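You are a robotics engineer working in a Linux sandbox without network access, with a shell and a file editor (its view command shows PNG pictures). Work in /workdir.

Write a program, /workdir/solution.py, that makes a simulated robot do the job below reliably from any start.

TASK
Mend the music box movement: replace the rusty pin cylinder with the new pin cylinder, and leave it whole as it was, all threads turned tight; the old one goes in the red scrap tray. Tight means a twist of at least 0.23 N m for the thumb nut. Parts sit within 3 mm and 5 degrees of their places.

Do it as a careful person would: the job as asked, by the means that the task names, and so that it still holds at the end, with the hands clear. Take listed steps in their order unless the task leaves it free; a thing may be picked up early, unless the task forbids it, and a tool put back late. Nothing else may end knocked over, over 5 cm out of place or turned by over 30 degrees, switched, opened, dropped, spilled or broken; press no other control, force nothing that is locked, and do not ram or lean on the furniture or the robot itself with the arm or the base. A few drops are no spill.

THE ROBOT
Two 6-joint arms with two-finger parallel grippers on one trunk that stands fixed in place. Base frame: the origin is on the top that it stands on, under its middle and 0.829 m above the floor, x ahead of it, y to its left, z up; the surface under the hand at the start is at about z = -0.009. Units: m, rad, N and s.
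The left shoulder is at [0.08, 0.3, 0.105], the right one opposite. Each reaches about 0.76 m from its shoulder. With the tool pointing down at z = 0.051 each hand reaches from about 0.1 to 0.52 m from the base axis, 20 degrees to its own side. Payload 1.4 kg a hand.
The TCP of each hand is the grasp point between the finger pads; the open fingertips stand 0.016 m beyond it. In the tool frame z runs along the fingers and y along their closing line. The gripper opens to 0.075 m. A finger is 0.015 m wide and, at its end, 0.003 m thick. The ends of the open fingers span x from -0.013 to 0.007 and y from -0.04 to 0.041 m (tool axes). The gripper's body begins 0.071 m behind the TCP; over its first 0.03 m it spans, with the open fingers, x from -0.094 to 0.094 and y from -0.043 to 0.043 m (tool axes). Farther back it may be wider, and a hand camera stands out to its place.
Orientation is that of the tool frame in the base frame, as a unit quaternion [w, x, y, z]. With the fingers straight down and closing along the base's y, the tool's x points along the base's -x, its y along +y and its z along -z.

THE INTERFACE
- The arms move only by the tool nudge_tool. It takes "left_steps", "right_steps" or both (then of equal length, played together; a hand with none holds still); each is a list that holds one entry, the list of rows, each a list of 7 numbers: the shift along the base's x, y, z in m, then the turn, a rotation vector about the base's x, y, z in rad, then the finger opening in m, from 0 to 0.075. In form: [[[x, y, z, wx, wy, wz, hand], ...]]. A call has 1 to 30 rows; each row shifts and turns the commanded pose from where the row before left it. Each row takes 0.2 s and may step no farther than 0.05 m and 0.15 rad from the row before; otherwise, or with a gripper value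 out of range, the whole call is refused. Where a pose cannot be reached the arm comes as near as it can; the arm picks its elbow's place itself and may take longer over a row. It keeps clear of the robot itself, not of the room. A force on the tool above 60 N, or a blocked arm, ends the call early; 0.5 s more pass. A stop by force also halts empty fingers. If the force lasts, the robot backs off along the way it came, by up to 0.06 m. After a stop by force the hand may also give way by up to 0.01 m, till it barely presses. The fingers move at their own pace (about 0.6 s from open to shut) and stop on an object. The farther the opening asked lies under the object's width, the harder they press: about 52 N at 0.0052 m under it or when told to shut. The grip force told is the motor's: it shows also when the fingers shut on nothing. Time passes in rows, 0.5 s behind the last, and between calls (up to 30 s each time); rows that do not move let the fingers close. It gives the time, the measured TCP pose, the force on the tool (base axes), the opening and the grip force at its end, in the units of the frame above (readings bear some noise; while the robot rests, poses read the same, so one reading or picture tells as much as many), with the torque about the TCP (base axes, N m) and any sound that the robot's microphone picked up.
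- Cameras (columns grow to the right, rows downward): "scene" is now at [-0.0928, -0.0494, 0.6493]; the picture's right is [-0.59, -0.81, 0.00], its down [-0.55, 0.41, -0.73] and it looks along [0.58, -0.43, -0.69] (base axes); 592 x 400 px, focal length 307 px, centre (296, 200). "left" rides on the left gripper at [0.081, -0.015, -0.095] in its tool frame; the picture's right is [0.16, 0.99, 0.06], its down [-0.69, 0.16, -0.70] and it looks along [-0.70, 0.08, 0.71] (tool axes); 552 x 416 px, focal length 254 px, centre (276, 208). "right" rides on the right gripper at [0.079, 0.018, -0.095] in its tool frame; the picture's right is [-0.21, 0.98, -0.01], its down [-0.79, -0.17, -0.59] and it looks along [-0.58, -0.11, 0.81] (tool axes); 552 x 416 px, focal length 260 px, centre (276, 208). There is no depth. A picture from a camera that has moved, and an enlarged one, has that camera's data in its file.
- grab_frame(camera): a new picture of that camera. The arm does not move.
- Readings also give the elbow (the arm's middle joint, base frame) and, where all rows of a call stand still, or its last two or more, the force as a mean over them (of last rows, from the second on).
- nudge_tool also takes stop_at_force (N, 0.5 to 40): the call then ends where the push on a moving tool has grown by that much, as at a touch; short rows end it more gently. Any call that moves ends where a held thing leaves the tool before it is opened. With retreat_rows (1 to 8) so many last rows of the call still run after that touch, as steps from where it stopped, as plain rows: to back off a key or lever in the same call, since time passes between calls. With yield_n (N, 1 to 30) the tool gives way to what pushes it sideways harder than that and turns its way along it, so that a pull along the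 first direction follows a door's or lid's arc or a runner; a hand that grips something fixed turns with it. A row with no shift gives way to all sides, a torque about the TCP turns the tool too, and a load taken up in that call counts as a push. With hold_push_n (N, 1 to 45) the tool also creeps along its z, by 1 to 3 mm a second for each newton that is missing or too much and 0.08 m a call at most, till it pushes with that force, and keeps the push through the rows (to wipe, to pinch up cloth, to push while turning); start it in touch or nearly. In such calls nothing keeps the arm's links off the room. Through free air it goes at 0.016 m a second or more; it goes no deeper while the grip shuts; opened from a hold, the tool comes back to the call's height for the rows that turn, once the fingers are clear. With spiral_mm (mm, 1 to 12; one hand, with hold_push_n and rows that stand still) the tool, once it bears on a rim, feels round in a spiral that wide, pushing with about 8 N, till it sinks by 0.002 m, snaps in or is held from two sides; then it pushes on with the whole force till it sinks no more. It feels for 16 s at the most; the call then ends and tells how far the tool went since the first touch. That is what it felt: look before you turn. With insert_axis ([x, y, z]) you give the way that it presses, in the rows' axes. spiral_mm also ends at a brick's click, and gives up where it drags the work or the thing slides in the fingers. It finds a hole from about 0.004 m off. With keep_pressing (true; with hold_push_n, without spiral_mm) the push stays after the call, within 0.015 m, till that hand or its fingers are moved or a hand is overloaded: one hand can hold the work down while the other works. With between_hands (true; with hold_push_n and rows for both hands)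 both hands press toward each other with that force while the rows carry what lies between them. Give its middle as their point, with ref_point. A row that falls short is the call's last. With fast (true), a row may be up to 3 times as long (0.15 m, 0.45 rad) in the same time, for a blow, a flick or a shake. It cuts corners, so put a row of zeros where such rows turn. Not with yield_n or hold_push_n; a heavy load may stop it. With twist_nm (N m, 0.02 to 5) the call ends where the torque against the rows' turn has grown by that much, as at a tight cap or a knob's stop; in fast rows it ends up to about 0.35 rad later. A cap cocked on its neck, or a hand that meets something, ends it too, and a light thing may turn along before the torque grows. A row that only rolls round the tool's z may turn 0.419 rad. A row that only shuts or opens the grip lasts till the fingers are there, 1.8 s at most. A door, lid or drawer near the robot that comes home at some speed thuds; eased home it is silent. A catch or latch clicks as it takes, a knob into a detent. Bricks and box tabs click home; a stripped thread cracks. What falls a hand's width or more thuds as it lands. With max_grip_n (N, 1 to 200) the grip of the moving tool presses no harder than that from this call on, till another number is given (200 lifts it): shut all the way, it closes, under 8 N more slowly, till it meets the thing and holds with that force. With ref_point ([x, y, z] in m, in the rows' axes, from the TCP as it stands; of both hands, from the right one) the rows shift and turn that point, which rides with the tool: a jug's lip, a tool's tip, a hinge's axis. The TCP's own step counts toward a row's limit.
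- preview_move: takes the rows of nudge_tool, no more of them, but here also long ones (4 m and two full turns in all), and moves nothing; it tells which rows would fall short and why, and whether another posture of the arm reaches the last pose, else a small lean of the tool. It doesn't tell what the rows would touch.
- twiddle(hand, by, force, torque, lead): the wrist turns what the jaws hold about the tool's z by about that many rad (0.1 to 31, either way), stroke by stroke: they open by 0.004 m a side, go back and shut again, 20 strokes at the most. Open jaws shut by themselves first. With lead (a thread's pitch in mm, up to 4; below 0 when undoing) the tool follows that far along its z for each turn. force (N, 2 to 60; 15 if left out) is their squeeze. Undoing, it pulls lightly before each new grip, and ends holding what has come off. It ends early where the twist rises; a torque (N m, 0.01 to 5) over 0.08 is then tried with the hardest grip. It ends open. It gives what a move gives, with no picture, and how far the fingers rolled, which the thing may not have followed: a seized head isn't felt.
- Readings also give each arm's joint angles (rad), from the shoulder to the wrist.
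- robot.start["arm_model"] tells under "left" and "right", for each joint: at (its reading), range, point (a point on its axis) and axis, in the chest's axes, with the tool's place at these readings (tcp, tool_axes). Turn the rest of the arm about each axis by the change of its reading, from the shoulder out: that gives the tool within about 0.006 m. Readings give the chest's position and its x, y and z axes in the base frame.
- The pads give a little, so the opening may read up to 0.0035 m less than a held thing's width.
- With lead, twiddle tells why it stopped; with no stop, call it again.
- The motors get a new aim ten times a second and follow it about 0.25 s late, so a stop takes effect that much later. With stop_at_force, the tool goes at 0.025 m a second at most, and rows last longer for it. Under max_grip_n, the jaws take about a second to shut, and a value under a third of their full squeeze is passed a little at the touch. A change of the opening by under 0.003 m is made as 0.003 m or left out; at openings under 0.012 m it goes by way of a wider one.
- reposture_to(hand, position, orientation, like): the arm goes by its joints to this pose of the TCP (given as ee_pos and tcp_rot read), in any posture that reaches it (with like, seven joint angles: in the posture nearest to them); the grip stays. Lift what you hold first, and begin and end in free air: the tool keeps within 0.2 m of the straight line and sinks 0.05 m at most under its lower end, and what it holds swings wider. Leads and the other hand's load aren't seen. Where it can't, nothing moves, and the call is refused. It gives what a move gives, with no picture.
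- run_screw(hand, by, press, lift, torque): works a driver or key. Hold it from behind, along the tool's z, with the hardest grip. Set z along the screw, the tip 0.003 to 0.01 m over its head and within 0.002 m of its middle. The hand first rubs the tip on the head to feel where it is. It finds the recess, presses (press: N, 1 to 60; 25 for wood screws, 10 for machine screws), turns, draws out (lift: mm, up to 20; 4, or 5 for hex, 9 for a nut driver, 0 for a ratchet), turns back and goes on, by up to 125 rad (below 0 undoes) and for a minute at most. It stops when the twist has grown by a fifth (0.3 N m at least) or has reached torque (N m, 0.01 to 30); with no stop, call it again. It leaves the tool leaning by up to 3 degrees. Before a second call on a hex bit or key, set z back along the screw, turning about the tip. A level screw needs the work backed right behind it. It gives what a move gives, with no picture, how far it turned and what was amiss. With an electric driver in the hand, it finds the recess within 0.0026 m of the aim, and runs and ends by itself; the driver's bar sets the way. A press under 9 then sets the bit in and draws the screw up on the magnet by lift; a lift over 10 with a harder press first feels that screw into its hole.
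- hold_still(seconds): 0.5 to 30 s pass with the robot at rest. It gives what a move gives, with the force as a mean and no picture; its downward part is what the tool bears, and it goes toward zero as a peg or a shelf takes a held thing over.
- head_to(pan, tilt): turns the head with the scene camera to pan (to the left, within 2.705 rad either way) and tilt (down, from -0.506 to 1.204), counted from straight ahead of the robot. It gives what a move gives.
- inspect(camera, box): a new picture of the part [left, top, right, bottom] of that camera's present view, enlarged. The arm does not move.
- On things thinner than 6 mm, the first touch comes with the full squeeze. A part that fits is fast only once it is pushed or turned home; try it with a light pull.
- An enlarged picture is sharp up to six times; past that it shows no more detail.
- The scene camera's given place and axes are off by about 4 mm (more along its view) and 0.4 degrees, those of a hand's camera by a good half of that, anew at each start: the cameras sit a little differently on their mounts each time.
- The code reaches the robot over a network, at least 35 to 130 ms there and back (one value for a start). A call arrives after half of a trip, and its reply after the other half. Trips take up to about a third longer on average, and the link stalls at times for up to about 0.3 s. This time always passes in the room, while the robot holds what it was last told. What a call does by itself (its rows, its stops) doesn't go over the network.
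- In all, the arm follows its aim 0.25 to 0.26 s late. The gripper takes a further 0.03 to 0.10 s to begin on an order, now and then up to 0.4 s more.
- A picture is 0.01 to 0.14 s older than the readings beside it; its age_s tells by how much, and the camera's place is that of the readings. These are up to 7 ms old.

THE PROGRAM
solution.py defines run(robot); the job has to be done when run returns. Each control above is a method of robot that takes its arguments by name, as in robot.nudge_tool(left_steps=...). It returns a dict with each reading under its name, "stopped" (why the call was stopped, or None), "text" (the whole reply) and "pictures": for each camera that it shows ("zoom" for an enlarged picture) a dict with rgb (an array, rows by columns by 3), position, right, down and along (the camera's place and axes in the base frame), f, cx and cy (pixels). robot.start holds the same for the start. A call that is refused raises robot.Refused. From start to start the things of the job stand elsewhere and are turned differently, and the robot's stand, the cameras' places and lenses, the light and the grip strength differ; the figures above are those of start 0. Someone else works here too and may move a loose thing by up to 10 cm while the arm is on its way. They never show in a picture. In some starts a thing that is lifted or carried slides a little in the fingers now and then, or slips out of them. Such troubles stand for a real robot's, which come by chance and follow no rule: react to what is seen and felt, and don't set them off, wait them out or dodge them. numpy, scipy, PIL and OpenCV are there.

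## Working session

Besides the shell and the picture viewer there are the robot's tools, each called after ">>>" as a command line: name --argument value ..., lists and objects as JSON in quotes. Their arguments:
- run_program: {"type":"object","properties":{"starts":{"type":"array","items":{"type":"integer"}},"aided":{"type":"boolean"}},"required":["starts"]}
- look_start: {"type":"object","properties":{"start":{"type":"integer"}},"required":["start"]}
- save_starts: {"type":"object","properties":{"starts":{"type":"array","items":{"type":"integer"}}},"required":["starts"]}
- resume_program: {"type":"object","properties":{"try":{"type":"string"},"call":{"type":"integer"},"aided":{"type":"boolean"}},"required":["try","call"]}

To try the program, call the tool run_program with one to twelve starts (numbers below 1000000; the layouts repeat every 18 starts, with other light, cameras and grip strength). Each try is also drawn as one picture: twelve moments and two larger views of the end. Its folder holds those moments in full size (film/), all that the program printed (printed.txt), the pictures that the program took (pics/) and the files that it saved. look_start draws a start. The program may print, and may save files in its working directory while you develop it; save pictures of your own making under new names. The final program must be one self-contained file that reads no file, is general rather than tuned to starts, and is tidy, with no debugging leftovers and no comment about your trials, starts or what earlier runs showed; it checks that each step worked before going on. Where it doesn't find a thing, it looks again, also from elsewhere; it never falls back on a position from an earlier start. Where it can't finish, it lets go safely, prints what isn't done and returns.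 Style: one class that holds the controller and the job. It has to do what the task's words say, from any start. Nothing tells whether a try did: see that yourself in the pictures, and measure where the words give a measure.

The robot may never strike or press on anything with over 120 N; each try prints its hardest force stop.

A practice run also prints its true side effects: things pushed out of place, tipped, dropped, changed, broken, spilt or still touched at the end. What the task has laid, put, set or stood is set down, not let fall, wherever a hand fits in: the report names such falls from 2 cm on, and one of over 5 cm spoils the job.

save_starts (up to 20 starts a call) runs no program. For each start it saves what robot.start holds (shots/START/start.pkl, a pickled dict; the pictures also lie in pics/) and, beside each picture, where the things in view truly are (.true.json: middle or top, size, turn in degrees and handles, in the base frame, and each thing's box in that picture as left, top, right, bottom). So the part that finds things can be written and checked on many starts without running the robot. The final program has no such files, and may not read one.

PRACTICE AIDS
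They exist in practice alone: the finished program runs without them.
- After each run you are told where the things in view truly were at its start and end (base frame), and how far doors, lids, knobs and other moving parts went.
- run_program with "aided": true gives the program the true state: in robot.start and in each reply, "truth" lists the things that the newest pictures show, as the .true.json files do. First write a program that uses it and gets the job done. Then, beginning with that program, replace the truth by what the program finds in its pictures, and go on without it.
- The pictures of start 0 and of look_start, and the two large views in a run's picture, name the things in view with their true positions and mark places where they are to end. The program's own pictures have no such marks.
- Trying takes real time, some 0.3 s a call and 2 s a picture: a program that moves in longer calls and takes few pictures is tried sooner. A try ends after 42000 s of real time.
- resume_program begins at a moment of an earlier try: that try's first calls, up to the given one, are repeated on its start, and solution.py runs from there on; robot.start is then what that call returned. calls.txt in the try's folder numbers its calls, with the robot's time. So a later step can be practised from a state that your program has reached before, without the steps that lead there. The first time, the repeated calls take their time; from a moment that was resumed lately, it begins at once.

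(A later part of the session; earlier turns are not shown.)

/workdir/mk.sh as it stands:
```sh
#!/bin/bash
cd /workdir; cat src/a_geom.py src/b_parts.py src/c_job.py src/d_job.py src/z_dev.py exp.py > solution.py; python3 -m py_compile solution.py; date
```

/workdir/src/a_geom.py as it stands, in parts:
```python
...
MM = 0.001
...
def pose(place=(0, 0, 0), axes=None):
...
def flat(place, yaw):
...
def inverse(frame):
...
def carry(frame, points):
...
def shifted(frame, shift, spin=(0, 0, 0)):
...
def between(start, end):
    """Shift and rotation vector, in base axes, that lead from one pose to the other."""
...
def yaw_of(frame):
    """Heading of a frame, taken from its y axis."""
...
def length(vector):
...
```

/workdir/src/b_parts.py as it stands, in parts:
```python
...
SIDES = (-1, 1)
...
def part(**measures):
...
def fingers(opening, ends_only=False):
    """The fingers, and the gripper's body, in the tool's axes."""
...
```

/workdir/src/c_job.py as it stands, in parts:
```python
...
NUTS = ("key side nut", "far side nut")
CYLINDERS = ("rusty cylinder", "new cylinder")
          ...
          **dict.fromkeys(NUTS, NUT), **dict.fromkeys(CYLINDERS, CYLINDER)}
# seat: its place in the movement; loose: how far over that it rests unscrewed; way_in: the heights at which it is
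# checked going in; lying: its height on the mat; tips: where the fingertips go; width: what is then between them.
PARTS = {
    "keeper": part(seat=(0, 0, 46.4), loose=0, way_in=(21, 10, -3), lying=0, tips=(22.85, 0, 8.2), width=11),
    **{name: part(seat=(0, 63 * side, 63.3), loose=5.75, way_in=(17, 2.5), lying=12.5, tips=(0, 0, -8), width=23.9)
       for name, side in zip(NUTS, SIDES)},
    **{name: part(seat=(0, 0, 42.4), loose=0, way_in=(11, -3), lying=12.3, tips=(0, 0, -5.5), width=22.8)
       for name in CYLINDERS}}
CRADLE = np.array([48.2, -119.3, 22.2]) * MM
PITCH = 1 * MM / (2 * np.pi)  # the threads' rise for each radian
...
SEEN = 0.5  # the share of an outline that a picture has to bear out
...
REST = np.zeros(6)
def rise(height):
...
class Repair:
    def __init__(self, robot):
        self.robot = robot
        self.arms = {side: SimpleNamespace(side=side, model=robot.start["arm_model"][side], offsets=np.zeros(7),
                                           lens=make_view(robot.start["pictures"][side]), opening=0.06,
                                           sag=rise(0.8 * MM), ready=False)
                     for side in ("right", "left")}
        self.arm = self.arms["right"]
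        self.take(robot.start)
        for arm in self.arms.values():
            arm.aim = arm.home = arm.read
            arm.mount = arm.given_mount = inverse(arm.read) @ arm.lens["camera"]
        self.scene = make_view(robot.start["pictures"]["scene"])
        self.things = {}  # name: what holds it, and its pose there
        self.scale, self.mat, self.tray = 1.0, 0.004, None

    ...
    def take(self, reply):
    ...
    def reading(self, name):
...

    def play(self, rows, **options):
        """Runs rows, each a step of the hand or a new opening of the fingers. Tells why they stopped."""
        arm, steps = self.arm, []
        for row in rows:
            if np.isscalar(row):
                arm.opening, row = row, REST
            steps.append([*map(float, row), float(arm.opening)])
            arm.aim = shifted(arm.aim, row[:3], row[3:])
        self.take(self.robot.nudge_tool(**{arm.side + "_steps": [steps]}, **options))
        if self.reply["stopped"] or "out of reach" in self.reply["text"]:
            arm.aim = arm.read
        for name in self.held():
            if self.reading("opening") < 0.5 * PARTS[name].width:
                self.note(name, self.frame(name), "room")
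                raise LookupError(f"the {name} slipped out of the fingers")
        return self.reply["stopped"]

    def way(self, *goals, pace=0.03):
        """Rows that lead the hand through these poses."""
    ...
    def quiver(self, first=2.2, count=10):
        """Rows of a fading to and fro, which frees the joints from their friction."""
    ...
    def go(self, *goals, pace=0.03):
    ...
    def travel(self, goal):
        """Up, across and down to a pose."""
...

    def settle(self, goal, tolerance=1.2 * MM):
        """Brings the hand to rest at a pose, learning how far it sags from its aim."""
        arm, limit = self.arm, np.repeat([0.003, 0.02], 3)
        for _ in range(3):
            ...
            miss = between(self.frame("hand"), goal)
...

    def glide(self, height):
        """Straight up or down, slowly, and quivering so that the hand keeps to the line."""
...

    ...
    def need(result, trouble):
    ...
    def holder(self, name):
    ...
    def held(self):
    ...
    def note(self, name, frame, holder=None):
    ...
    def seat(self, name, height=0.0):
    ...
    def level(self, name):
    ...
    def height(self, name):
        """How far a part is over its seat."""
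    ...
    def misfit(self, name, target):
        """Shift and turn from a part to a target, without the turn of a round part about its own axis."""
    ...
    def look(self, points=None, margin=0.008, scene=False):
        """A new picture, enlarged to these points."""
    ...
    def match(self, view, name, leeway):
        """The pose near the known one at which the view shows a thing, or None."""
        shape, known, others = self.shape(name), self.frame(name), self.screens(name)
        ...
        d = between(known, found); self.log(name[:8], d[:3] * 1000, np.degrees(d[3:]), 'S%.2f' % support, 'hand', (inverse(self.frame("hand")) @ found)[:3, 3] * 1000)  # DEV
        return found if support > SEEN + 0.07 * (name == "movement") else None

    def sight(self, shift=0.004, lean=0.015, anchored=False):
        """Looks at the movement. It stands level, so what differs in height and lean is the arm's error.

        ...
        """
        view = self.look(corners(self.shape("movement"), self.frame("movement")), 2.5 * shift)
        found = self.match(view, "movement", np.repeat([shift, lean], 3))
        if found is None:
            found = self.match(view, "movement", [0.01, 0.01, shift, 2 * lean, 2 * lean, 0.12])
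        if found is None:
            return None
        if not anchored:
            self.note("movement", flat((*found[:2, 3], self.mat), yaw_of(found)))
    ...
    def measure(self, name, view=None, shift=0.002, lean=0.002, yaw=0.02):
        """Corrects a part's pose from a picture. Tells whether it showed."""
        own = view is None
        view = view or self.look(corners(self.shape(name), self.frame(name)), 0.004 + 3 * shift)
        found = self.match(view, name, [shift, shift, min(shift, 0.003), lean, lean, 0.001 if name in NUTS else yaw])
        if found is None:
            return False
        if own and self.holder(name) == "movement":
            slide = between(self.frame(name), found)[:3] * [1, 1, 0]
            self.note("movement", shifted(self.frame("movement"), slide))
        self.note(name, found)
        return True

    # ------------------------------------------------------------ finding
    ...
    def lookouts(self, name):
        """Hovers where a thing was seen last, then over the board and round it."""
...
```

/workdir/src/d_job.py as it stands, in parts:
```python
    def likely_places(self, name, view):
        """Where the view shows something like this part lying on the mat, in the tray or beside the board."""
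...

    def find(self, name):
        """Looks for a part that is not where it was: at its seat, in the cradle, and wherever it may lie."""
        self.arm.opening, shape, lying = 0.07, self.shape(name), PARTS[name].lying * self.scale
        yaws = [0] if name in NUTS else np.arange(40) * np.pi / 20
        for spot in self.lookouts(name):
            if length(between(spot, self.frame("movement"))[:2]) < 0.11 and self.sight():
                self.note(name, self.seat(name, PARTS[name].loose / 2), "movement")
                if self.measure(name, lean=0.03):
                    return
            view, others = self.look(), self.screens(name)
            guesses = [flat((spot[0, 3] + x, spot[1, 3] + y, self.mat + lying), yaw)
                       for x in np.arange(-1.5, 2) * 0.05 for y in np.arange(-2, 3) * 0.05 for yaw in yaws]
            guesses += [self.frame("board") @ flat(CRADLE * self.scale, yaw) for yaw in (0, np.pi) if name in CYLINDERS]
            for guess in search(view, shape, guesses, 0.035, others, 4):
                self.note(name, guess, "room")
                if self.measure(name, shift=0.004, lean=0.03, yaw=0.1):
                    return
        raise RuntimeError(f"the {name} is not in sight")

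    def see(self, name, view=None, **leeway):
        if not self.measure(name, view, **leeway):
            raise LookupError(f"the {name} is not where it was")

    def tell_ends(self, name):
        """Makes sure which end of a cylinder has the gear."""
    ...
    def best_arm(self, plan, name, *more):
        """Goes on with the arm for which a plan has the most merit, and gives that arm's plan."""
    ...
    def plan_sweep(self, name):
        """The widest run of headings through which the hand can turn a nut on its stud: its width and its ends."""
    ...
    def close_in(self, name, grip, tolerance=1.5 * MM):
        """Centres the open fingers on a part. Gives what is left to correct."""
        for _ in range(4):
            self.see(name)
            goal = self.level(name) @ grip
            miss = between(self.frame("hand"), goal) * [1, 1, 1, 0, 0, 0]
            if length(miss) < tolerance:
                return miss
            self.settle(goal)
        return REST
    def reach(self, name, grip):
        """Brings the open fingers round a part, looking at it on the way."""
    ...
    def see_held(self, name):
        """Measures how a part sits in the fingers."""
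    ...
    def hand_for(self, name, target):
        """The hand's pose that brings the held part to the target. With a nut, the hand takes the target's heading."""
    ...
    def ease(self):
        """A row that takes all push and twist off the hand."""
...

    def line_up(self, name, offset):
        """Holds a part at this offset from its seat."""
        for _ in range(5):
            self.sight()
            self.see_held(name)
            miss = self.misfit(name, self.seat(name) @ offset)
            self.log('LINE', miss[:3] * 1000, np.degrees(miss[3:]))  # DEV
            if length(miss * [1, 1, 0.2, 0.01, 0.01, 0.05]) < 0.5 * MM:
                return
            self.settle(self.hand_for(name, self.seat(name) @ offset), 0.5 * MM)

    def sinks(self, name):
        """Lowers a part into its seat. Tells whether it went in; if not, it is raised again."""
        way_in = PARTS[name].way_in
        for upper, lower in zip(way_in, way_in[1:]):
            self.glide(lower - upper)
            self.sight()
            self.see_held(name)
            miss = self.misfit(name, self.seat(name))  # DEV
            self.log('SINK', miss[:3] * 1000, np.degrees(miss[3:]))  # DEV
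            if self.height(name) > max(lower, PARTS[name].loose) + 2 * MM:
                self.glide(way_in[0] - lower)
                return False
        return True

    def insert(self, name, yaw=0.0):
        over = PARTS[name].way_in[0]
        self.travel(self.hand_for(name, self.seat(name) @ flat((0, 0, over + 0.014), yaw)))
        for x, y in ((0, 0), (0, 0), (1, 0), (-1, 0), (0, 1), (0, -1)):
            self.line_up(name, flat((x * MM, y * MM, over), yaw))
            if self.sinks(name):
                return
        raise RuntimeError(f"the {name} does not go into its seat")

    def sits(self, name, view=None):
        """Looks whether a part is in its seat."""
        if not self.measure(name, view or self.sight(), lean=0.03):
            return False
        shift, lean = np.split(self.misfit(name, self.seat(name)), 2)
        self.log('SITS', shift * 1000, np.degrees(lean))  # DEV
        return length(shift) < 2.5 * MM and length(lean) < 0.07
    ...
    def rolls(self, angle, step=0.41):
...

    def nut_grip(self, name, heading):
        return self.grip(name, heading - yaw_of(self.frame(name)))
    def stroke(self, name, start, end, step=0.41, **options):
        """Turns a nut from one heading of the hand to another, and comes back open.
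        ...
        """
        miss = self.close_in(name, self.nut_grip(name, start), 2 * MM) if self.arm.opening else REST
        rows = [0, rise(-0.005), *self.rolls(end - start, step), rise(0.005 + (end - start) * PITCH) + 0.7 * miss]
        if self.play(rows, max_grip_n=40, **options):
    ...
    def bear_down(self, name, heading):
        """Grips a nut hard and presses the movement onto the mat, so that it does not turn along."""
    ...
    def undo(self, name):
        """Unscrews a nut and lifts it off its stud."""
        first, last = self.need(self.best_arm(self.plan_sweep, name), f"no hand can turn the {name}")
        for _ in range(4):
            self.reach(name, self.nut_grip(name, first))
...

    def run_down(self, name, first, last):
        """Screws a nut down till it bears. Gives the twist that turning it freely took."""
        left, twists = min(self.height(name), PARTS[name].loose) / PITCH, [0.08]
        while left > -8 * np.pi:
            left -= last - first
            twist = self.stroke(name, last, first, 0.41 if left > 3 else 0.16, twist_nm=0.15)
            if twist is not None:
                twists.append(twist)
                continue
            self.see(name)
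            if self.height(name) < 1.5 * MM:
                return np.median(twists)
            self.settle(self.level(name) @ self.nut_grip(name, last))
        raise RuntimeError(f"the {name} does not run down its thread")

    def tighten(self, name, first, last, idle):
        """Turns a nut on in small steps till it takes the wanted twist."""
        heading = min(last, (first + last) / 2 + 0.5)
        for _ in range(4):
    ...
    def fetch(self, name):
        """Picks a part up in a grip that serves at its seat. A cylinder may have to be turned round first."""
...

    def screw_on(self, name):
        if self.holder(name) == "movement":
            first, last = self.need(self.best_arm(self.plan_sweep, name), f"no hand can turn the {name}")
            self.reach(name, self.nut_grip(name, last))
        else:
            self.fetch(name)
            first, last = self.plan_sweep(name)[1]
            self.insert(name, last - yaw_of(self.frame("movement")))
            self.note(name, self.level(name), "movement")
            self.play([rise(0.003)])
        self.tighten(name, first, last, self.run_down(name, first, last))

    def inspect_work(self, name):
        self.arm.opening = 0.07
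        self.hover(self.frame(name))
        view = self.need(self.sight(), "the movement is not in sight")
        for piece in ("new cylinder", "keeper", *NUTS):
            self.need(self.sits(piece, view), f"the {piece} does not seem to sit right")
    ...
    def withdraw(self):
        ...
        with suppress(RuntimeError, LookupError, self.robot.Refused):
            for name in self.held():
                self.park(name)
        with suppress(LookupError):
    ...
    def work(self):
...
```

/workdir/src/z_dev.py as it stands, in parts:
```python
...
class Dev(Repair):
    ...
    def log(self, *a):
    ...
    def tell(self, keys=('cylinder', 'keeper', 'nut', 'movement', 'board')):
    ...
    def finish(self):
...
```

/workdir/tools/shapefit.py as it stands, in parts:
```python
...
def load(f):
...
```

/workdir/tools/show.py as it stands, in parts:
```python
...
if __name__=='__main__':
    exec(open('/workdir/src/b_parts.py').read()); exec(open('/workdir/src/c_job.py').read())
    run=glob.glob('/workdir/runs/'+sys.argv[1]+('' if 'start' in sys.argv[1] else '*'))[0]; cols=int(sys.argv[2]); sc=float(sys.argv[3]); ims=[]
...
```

View /workdir/pics/a.png

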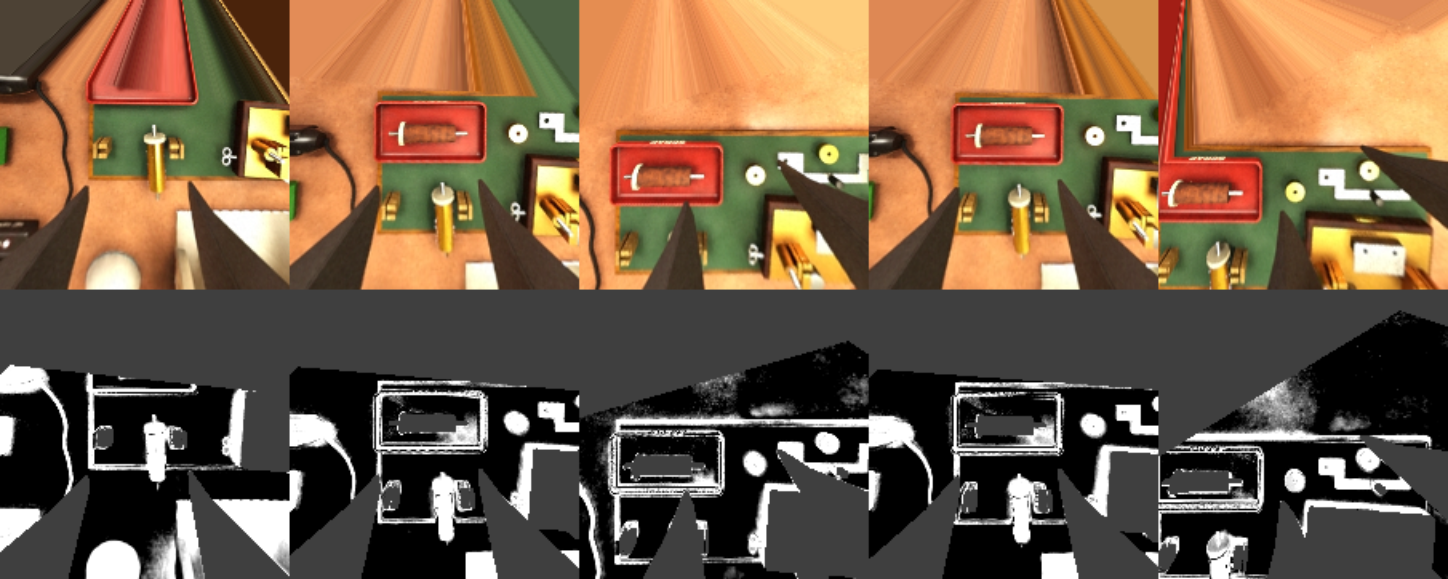

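```bash
cd /workdir && python3 - <<'EOF'
s=open('/workdir/src/c_job.py').read()
s=s.replace('''"""The pose near the known one at which the view shows a thing, or None."""''','''"""The pose near the known one at which the view shows a thing best, and how well it shows there."""''')
s=s.replace('''        return found if support > SEEN + 0.07 * (name == "movement") else None
''','''        return found, support
''')
s=s.replace('''        found = self.match(view, "movement", np.repeat([shift, lean], 3))
        if found is None:
            found = self.match(view, "movement", [0.01, 0.01, shift, 2 * lean, 2 * lean, 0.12])
        if found is None:
            return None
''','''        found, support = self.match(view, "movement", np.repeat([shift, lean], 3))
        if support < SEEN + 0.15:
            wider = self.match(view, "movement", [0.01, 0.01, shift, 2 * lean, 2 * lean, 0.12])
            found, support = max((found, support), wider, key=lambda pair: pair[1])
        if support < SEEN + 0.06:
            return None
''')
s=s.replace('''"""Corrects a part's pose from a picture. Tells whether it showed."""''','''"""Corrects a part's pose from a picture. Tells how well it showed, or 0 if it did not."""''')
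s=s.replace('''        found = self.match(view, name, [shift, shift, min(shift, 0.003), lean, lean, 0.001 if name in NUTS else yaw])
        if found is None:
            return False
''','''        leeway = [shift, shift, min(shift, 0.003), lean, lean, 0.001 if name in NUTS else yaw]
        found, support = self.match(view, name, leeway)
        if support < SEEN:
            return 0.0
''')
s=s.replace('''        self.note(name, found)
        return True
''','''        self.note(name, found)
        return support
''')
open('/workdir/src/c_job.py','w').write(s)
s=open('/workdir/src/d_job.py').read()
a=s.index('    def find(self, name):'); b=s.index('    def see(self')
s=s[:a]+'''    def find(self, name):
        """Looks for a part that is not where it was: at its seat, in the cradle, and wherever it may lie."""
        self.arm.opening = 0.07
        for spot in self.lookouts(name):
            if length(between(spot, self.frame("movement"))[:2]) < 0.11 and self.sight():
                self.note(name, self.seat(name, PARTS[name].loose / 2), "movement")
                if self.measure(name, lean=0.03) > SEEN + 0.05:
                    return
            view, found = self.look(), [(0.0, None)]
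            guesses = self.likely_places(name, view)
            if name in CYLINDERS:
                guesses.append(self.frame("board") @ pose(CRADLE * self.scale))
                guesses += [guess @ flat(0, np.pi) for guess in guesses]
            for guess in guesses:
                self.note(name, guess, "room")
                found.append((self.measure(name, view, shift=0.004, lean=0.03, yaw=0.1), self.frame(name)))
            support, frame = max(found, key=lambda pair: pair[0])
            if support > SEEN + 0.05:
                self.note(name, frame)
                if self.measure(name, lean=0.03):
                    return
        raise RuntimeError(f"the {name} is not in sight")

'''+s[b:]
open('/workdir/src/d_job.py','w').write(s)
EOF
cat > exp.py <<'EOF'
def run(robot):
    j=Dev(robot,('022_start4',61)); name=NUTS[0]; f=open('t.txt','w')
    def st(tag):
        j.sight(); j.see_held(name); m=inverse(j.seat(name))@j.frame(name); print(tag,m[:3,3]*1000,'Fz%d'%j.reading('ft_force')[2],end=' | ',file=f,flush=True); return m[2,3]
    first,last=j.plan_sweep(name)[1]; yaw=last-yaw_of(j.frame('movement'))
    j.go(j.hand_for(name,j.seat(name)@flat((0,0,.024),yaw)))
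    for i,(x,y) in enumerate([(0,0),(1.5,0),(-1.5,0),(0,1.5),(0,-1.5),(2.5,0),(1.5,0),(0,2),(-2.5,0)]):
        t=j.seat(name)@flat((x*MM,y*MM,.016),yaw); j.settle(j.hand_for(name,t),.7*MM); st('\nover')
        j.glide(-.012)
        if st('down')>.008:
            if i<6:
                a=np.arange(29)*.8; r=np.r_[0,np.linspace(.003,0,28)]; c=np.diff(np.c_[r*np.cos(a),r*np.sin(a),np.zeros((29,4))],axis=0)
                j.play(c+j.quiver(1.0,27),fast=True); st('circle')
            else:
                j.play([REST]*2,hold_push_n=6,spiral_mm=4); print(j.reply['text'][-300:].split('\n')[-1],file=f); j.arm.aim=j.arm.read; st('spiral')
        j.glide(j.hand_for(name,t)[2,3]-j.frame('aim')[2,3]+.002)
        j.tell(['nut'])
    j.finish()
EOF
./mk.sh
```

```text
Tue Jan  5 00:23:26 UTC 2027
```

>>> resume_program --try "022_start4" --call 61 --aided true

```text
start 4: the program ran to its end; ended at 268 s after 95 calls; force stops 0; side effects: music nut1 is still touched; picture: runs/023_start4/film.png
truly, at the start (base frame, m): new pin cylinder middle [0.395, -0.307, 0.025], turned -82.0 degrees; bearing keeper middle [0.369, -0.109, 0.059], turned -82.0 degrees; thumb nut middle [0.351, -0.048, 0.061], turned 93.0 degrees; thumb nut middle [0.369, -0.172, 0.059], turned -82.0 degrees; rusty pin cylinder middle [0.36, -0.11, 0.045], turned -82.0 degrees; red scrap tray top [0.301, -0.317, 0.006], turned -82.0 degrees; roller heater lid middle [0.471, 0.294, 0.096], turned to -0.0 degrees (shut 0.0, open 95.0); roller heater middle [0.472, 0.294, 0.03], turned -82.0 degrees; roller heater switch middle [0.413, 0.21, 0.023], turned to -0.0 degrees (shut 0.0, open 50.0); red scrap tray middle [0.301, -0.317, 0.01], turned -82.0 degrees; hot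 roller middle [0.294, 0.375, 0.025], turned 98.0 degrees; repair board middle [0.331, -0.196, 0.012], turned -82.0 degrees; hair dryer middle [0.282, 0.282, 0.03], turned -82.0 degrees; hair dryer cord middle [0.498, 0.446, 0.05]; curling wand cord middle [0.582, -0.358, 0.044]; cleaner start button middle [0.354, 0.474, 0.02], slid to -0.0 (shut 0.0, open 0.003)
truly, at the end (base frame, m): new pin cylinder middle [0.395, -0.307, 0.025], turned -82.0 degrees; bearing keeper middle [0.371, -0.11, 0.058], turned -80.0 degrees; thumb nut middle [0.352, -0.05, 0.061], turned 95.0 degrees; thumb nut middle [0.372, -0.174, 0.072], turned -49.0 degrees; rusty pin cylinder middle [0.362, -0.112, 0.045], turned -80.0 degrees; red scrap tray top [0.301, -0.317, 0.006], turned -82.0 degrees; roller heater lid middle [0.471, 0.294, 0.096], turned to -0.0 degrees (shut 0.0, open 95.0); music box movement middle [0.357, -0.113, 0.033], turned -80.0 degrees; repair board middle [0.331, -0.196, 0.012], turned -82.0 degrees; roller heater middle [0.472, 0.294, 0.03], turned -82.0 degrees; hair dryer switch middle [0.295, 0.317, 0.042], turned to -0.0 degrees (shut 0.0, open 50.0); roller heater switch middle [0.413, 0.21, 0.023], turned to -0.0 degrees (shut 0.0, open 50.0); hot roller middle [0.294, 0.375, 0.025], turned 98.0 degrees; hair dryer middle [0.282, 0.282, 0.03], turned -82.0 degrees; red scrap tray middle [0.301, -0.317, 0.01], turned -82.0 degrees; nail lamp middle [0.534, -0.136, 0.047], turned -82.0 degrees
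truly, parts that move: roller heater lid turns from 0 (shut) to 95 (open) degrees: -0 at the start, -0 to -0 on the way, -0 at the end; roller heater switch turns from 0 (shut) to 50 (open) degrees: -0 at the start, -0 to -0 on the way, -0 at the end; cleaner start button slides from 0 (shut) to 3 (open) mm: -0 at the start, -0 to -0 on the way, -0 at the end; wax heat dial turns from 0 (shut) to 140 (open) degrees: 0 at the start, 0 to 0 on the way, 0 at the end; hair dryer switch turns from 0 (shut) to 50 (open) degrees: -0 at the start, -0 to -0 on the way, -0 at the end
```

```bash
cd /workdir; r=$(ls -d runs/* | tail -1); echo $r; cat $r/t.txt | tr -s ' '; grep spira $r/log.txt | cut -c1-600
```

```text
runs/023_start4

over [-0.6 0.9 12.1] Fz0 | down [-0.2 0.8 5.7] Fz3 | 
over [ 1.7 0.6 11.4] Fz0 | down [ 2.8 -0. 11.7] Fz6 | circle [ 3.2 0. 11.9] Fz2 | 
over [-1.4 0.7 11.8] Fz0 | down [-0.1 1. 6.1] Fz1 | 
over [-0.9 1.4 11.4] Fz0 | down [-0.1 1. 6. ] Fz0 | 
over [-0.3 -0.7 11.9] Fz0 | down [ 1. -1.1 11.7] Fz5 | circle [ 1.7 -1.1 12. ] Fz5 | 
over [ 2.4 0.1 11.9] Fz-2 | down [ 4.2 0.3 11.9] Fz7 | circle [ 4.5 0.1 11.9] Fz5 | 
over [ 1.1 0.6 11.6] Fz0 | down [-0.1 1. 5.9] Fz0 | 
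over [-0.8 1.8 11.5] Fz-1 | down [-0.2 1. 6. ] Fz2 | 
over [-2.9 0.8 11.8] Fz0 | down [-1.9 0.8 11.8] Fz5 | stopped in row 2 (right hand): it sank and bears again, or is held from two sides; the commanded pose is now the measured one
spiral [0.1 0.9 6.1] Fz1 |   #153  hold_=6 spira=4 r=[0. 0. 0.] [0. 0. 0.] n2 op0 -> t264 [ 374.4 -169.8   83.2] [  5.3  -0.8 139.8] F [1 1 1] Mz -0.03 op 22.9 36 stopped in row 2 (right hand): it sank and bears again, or is held from two sides; RESET ['the right tool went since the first touch: [0.0024, 0.0008, -0.0062]']
```

```bash
cd /workdir && ./lg 023_start4 | sed -n '1,22p' | cut -c1-170 | sed 's/ op0 -> t[0-9]*/ ->/; s/ Mz.* 35//'; python3 - <<'EOF'
import pickle; m=pickle.load(open('/workdir/shots/4/start.pkl','rb'))['arm_model']['right']; print(m['range'])
EOF
```

```text
 #62 hold_still secon=0.5 -> t109 [369.6 -172.6 96.3] [-0.3 -1.9 26.2] F [-4 -1 -2] 
 #63 r=[125.1 -49.6 -16.7] [-4 -0.2 129.5] n8 -> [475.1 -212.3 87.9] [0.2 -2.7 134.7] F [3 2 3] Mz -0.03 op 22.7 34 ['right hand out of reach approached as far a
 #64 r=[-102.7 44.9 8.6] [0.5 1.1 5] n15 -> [371.4 -166.8 89.9] [1 -0.4 140.1] F [-2 -1 -1] 
settle [0.4 -1.1 3.9] [0.3 -1 -0.2]
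 #65 r=[-0.2 -0.4 0.3] [0.7 -0.6 -0.1] n12 -> [372.1 -167.3 89.9] [1.6 -1 140] F [2 2 0] 
settle [-0.3 -0.6 4] [-0.3 -0.4 0]
 #66 r=[-0.2 -0.4 0.1] [-0.2 -0.3 0] n12 -> [372.3 -167.5 90.3] [1.4 -1.5 139.8] F [1 0 -1] 
settle [-0.5 -0.4 3.6] [-0.1 0.1 0.2]
#67 movement [1.4 1 1.6] [0.9 -0.2 0.1] S0.70 hand [-47.2 -38 84]
#68 key side [-0.1 0.1 -0.1] [0.3 -0.1 0] S0.75 hand [-0.1 0.1 9.2]
 #69 r=[0 0 -12] [0 0 0] n8 -> [372.3 -168.3 83.6] [1.6 -1.7 139.6] F [2 1 3] 
#70 movement [0.1 -0.8 -0.2] [0.2 0.1 -0.3] S0.69 hand [-47.5 -37.7 77.3]
#71 key side [0.1 -0.1 0.2] [-0.1 0 0] S0.76 hand [0 0.1 9]
 #72 r=[0 0 11.2] [0 0 0] n8 -> [371.7 -168.3 86.4] [1.1 -1.3 139.8] F [-1 0 -3] 
TRUE thumb [351 -50 61] y94 t0; thumb [371 -174 67] y-47 t0;
 #73 r=[2.3 -1.3 0.9] [0.8 0.3 -0.1] n12 -> [374.1 -169.6 89.9] [2.3 -1.1 139.6] F [-2 -1 -1] 
settle [0.3 0.6 4.2] [-0.1 -0.2 0.1]
 #74 r=[0.2 0.3 0.1] [-0.1 -0.2 0] n12 -> [374.3 -170.3 90] [2 -1.2 139.4] F [-2 -1 -1] 
settle [0.1 1.3 4.1] [0.2 0 0.3]
 #75 r=[0.1 0.8 0] [0.1 0 0.2] n12 -> [374.6 -168.8 89.8] [2.2 -1.3 139.6] F [1 0 0] 
settle [-0.2 -0.2 4.3] [0 0 0.1]
#76 movement [0.3 -0.2 0.1] [-0.1 0 -0.1] S0.73 hand [-48.2 -36.2 84.2]
[[-2.58309, 3.01942], [-1.53589, 2.05949], [0.0, 0.0], [0.03491, 3.05433], [-1.53589, 1.53589], [0.03491, 3.10669], [-2.05949, 2.05949]]
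```

```bash
cd /workdir && grep -o "right hand out of reach.*" runs/023_start4/log.txt | head -1; python3 - <<'EOF'
s=open('/workdir/src/c_job.py').read()
a=s.index('    def play('); b=s.index('        for name in self.held():\n            if self.reading')
s=s[:a]+'''    def play(self, rows, **options):
        """Runs rows, each a step of the hand or a new opening of the fingers. Tells why they stopped."""
        arm, steps = self.arm, []
        aim, opening = arm.aim, arm.opening
        for row in rows:
            if np.isscalar(row):
                opening, row = row, REST
            steps.append([*map(float, row), float(opening)])
            aim = shifted(aim, row[:3], row[3:])
        self.take(self.robot.nudge_tool(**{arm.side + "_steps": [steps]}, **options))
        astray = self.reply["stopped"] or "out of reach" in self.reply["text"] or "hold_push_n" in options
        arm.aim, arm.opening = arm.read if astray else aim, opening
'''+s[b:]
a=s.index('    def settle('); b=s.index('    def glide(')
s=s[:a]+'''    def settle(self, goal, tolerance=1.3 * MM):
        """Brings the hand to rest at a pose. What it misses by shows where it really aims."""
        for _ in range(3):
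            self.play(self.way(goal) + self.quiver(), fast=True)
            miss = between(self.arm.aim, self.arm.read)
            self.arm.aim = shifted(self.arm.aim, np.clip(0.6 * miss[:3], -0.003, 0.003), 0.5 * miss[3:])
            self.log('settle', miss[:3] * 1000, np.degrees(miss[3:]))  # DEV
            if length(between(self.frame("hand"), goal)[:3] * [1, 1, 0.5]) < tolerance:
                return

'''+s[b:]
s=s.replace('''opening=0.06,
                                           sag=rise(0.8 * MM), ready=False)''','opening=0.06, ready=False)')
s=s.replace("            arm.aim = arm.home = arm.read\n","            arm.aim, arm.home = arm.read, shifted(arm.read, (-0.08, 0, 0.02))\n")
open('/workdir/src/c_job.py','w').write(s)

s=open('/workdir/src/d_job.py').read()
a=s.index('    def line_up('); b=s.index('    def sits(')
s=s[:a]+'''    def line_up(self, name, offset):
        """Holds a part at this offset from its seat."""
        for _ in range(5):
            self.sight()
            self.see_held(name)
            miss = self.misfit(name, self.seat(name) @ offset)
            self.log('LINE', miss[:3] * 1000, np.degrees(miss[3:]))  # DEV
            if length(miss * [1, 1, 0.2, 0.01, 0.01, 0.05]) < 0.85 * MM:
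                return
            self.settle(self.hand_for(name, self.seat(name) @ offset))

    def down_to(self, name, height):
        """Looks whether all of the held part has come down to this height over its seat."""
        self.sight()
        self.see_held(name)
        ends = carry(inverse(self.seat(name)) @ self.frame(name), np.outer(SIDES, (0, PARTS[name].end, 0)))
        self.log('SINK', ends[0] * 1000, ends[1] * 1000)  # DEV
        return ends[:, 2].max() < max(height + 2 * MM, PARTS[name].loose) + 2.8 * MM

    def sinks(self, name, feeling):
        """Lowers a part into its seat, maybe feeling round for it. Tells whether it went in; if not, raises it again."""
        way_in = PARTS[name].way_in
        for upper, lower in zip(way_in, way_in[1:]):
            self.glide(lower - upper)
            down = self.down_to(name, lower)
            if feeling and not down:
                self.play([REST] * 2, hold_push_n=6, spiral_mm=4, insert_axis=[0, 0, -1])
                down = self.down_to(name, lower)
            if not down:
                self.glide(self.ease()[2] + way_in[0] - self.height(name))
                return False
        return True

    def insert(self, name, yaw=0.0):
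        over = PARTS[name].way_in[0]
        self.travel(self.hand_for(name, self.seat(name) @ flat((0, 0, over + 0.012), yaw)))
        for attempt, (x, y) in enumerate(((0, 0), (0, 0), (1, 0), (-1, 0), (0, 1), (0, -1))):
            self.line_up(name, flat((x * MM, y * MM, over), yaw))
            if self.sinks(name, name in NUTS or attempt > 1):
                return
        raise RuntimeError(f"the {name} does not go into its seat")

'''+s[b:]
a=s.index('    def run_down('); b=s.index('    def tighten(')
s=s[:a]+'''    def run_down(self, name, first, last):
        """Screws a nut down till it bears or binds. Gives the twist that turning it freely took."""
        left, twists, stops = min(self.height(name), PARTS[name].loose) / PITCH, [0.08], 0
        while left > -6 * np.pi and stops < 2:
            left -= last - first
            twist = self.stroke(name, last, first, 0.41 if left > 3 else 0.16, twist_nm=0.15)
            if twist is not None:
                twists.append(twist)
                continue
            stops += 1
            self.settle(self.level(name) @ self.nut_grip(name, min(last, (first + last) / 2 + 0.5)))
            self.see(name, self.sight())
            if self.height(name) < 1.5 * MM:
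                break
            self.settle(self.level(name) @ self.nut_grip(name, last))
        return np.median(twists)

'''+s[b:]
s=s.replace('''        for _ in range(4):
            self.settle(self.level(name) @ self.nut_grip(name, heading))
            self.bear_down(name, heading)''','''        for _ in range(4):
            self.bear_down(name, heading)''')
s=s.replace('''            miss = between(self.frame("hand"), goal) * [1, 1, 1, 0, 0, 0]
            if length(miss) < tolerance:
                return miss
''','''            shift, spin = np.split(between(self.frame("hand"), goal), 2)
            if length(shift * [1, 1, 0.7]) < tolerance and abs(spin[2]) < 0.1:
                return np.r_[shift, 0, 0, 0]
''')
s=s.replace('''                break
            self.settle(self.level(name) @ self.nut_grip(name, last))
''','''                break
''')
a=s.index('    def screw_on('); b=s.index('    def inspect_work(')
s=s[:a]+'''    def screw_on(self, name):
        if self.holder(name) == "movement":
            self.reach(name, self.nut_grip(name, self.sweep(name)[1]))
        else:
            self.fetch(name)
        for _ in range(3):
            first, last = self.plan_sweep(name)[1]
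            if self.held():
                self.insert(name, last - yaw_of(self.frame("movement")))
                self.note(name, self.level(name), "movement")
            idle = self.run_down(name, first, last)
            if self.height(name) < 1.5 * MM:
                return self.tighten(name, first, last, idle)
            self.undo(name)
        raise RuntimeError(f"the {name} does not run down its thread")

'''+s[b:]
s=s.replace('''        first, last = self.need(self.best_arm(self.plan_sweep, name), f"no hand can turn the {name}")
        for _ in range(4):''','''        first, last = self.sweep(name)
        for _ in range(4):''')
s=s.replace('''    def nut_grip(self''','''    def sweep(self, name):
        return self.need(self.best_arm(self.plan_sweep, name), f"no hand can turn the {name}")

    def nut_grip(self''')
s=s.replace('''2 * MM) if self.arm.opening else REST
''','''2 * MM) if self.arm.opening else rise(0.002)
''')
open('/workdir/src/d_job.py','w').write(s)
s=open('/workdir/src/c_job.py').read()
a=s.index('# seat: its place'); b=s.index('CRADLE =')
s=s[:a]+'''# seat: a part's place in the movement; loose: how far over that it rests unscrewed; way_in: the heights through which
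# it is lowered; end: how far from its middle it bears; lying: its height on the mat; tips: where the fingertips go;
# width: what is then between them.
PARTS = {
    "keeper": part(seat=(0, 0, 46.4), loose=0, way_in=(21, 8, -3), end=63, lying=0, tips=(22.85, 0, 8.2), width=11),
    **{name: part(seat=(0, 63 * s, 63.3), loose=5.75, way_in=(17, 2.5), end=0, lying=12.5, tips=(0, 0, -8), width=23.9)
       for name, s in zip(NUTS, SIDES)},
    **{name: part(seat=(0, 0, 42.4), loose=0, way_in=(11, -3), end=45, lying=12.3, tips=(0, 0, -5.5), width=22.8)
       for name in CYLINDERS}}
'''+s[b:]
open('/workdir/src/c_job.py','w').write(s)
EOF
cat > exp.py <<'EOF'
def run(robot):
    j=Dev(robot)
    try:
        j.work(); j.tell()
        if j.done==9:
            name=NUTS[1]; a,b=j.sweep(name); h=max(a,(a+b)/2-.3); j.reach(name,j.nut_grip(name,h)); j.bear_down(name,h); M=[]
            for _ in range(12): j.play(j.rolls(0.025)); M.append(j.reading('moment')[2])
            j.log('LOOSEN',M); j.play([j.ease(),.038],fast=True); j.travel(j.arm.home)
    finally: j.finish()
EOF
./mk.sh
```

```text
right hand out of reach, approached as far as the arm can: row 7 (row 7: joint 6 at its end (1 is at the shoulder); short by 0.005 m and 0.087 rad)']
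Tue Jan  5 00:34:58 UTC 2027
```

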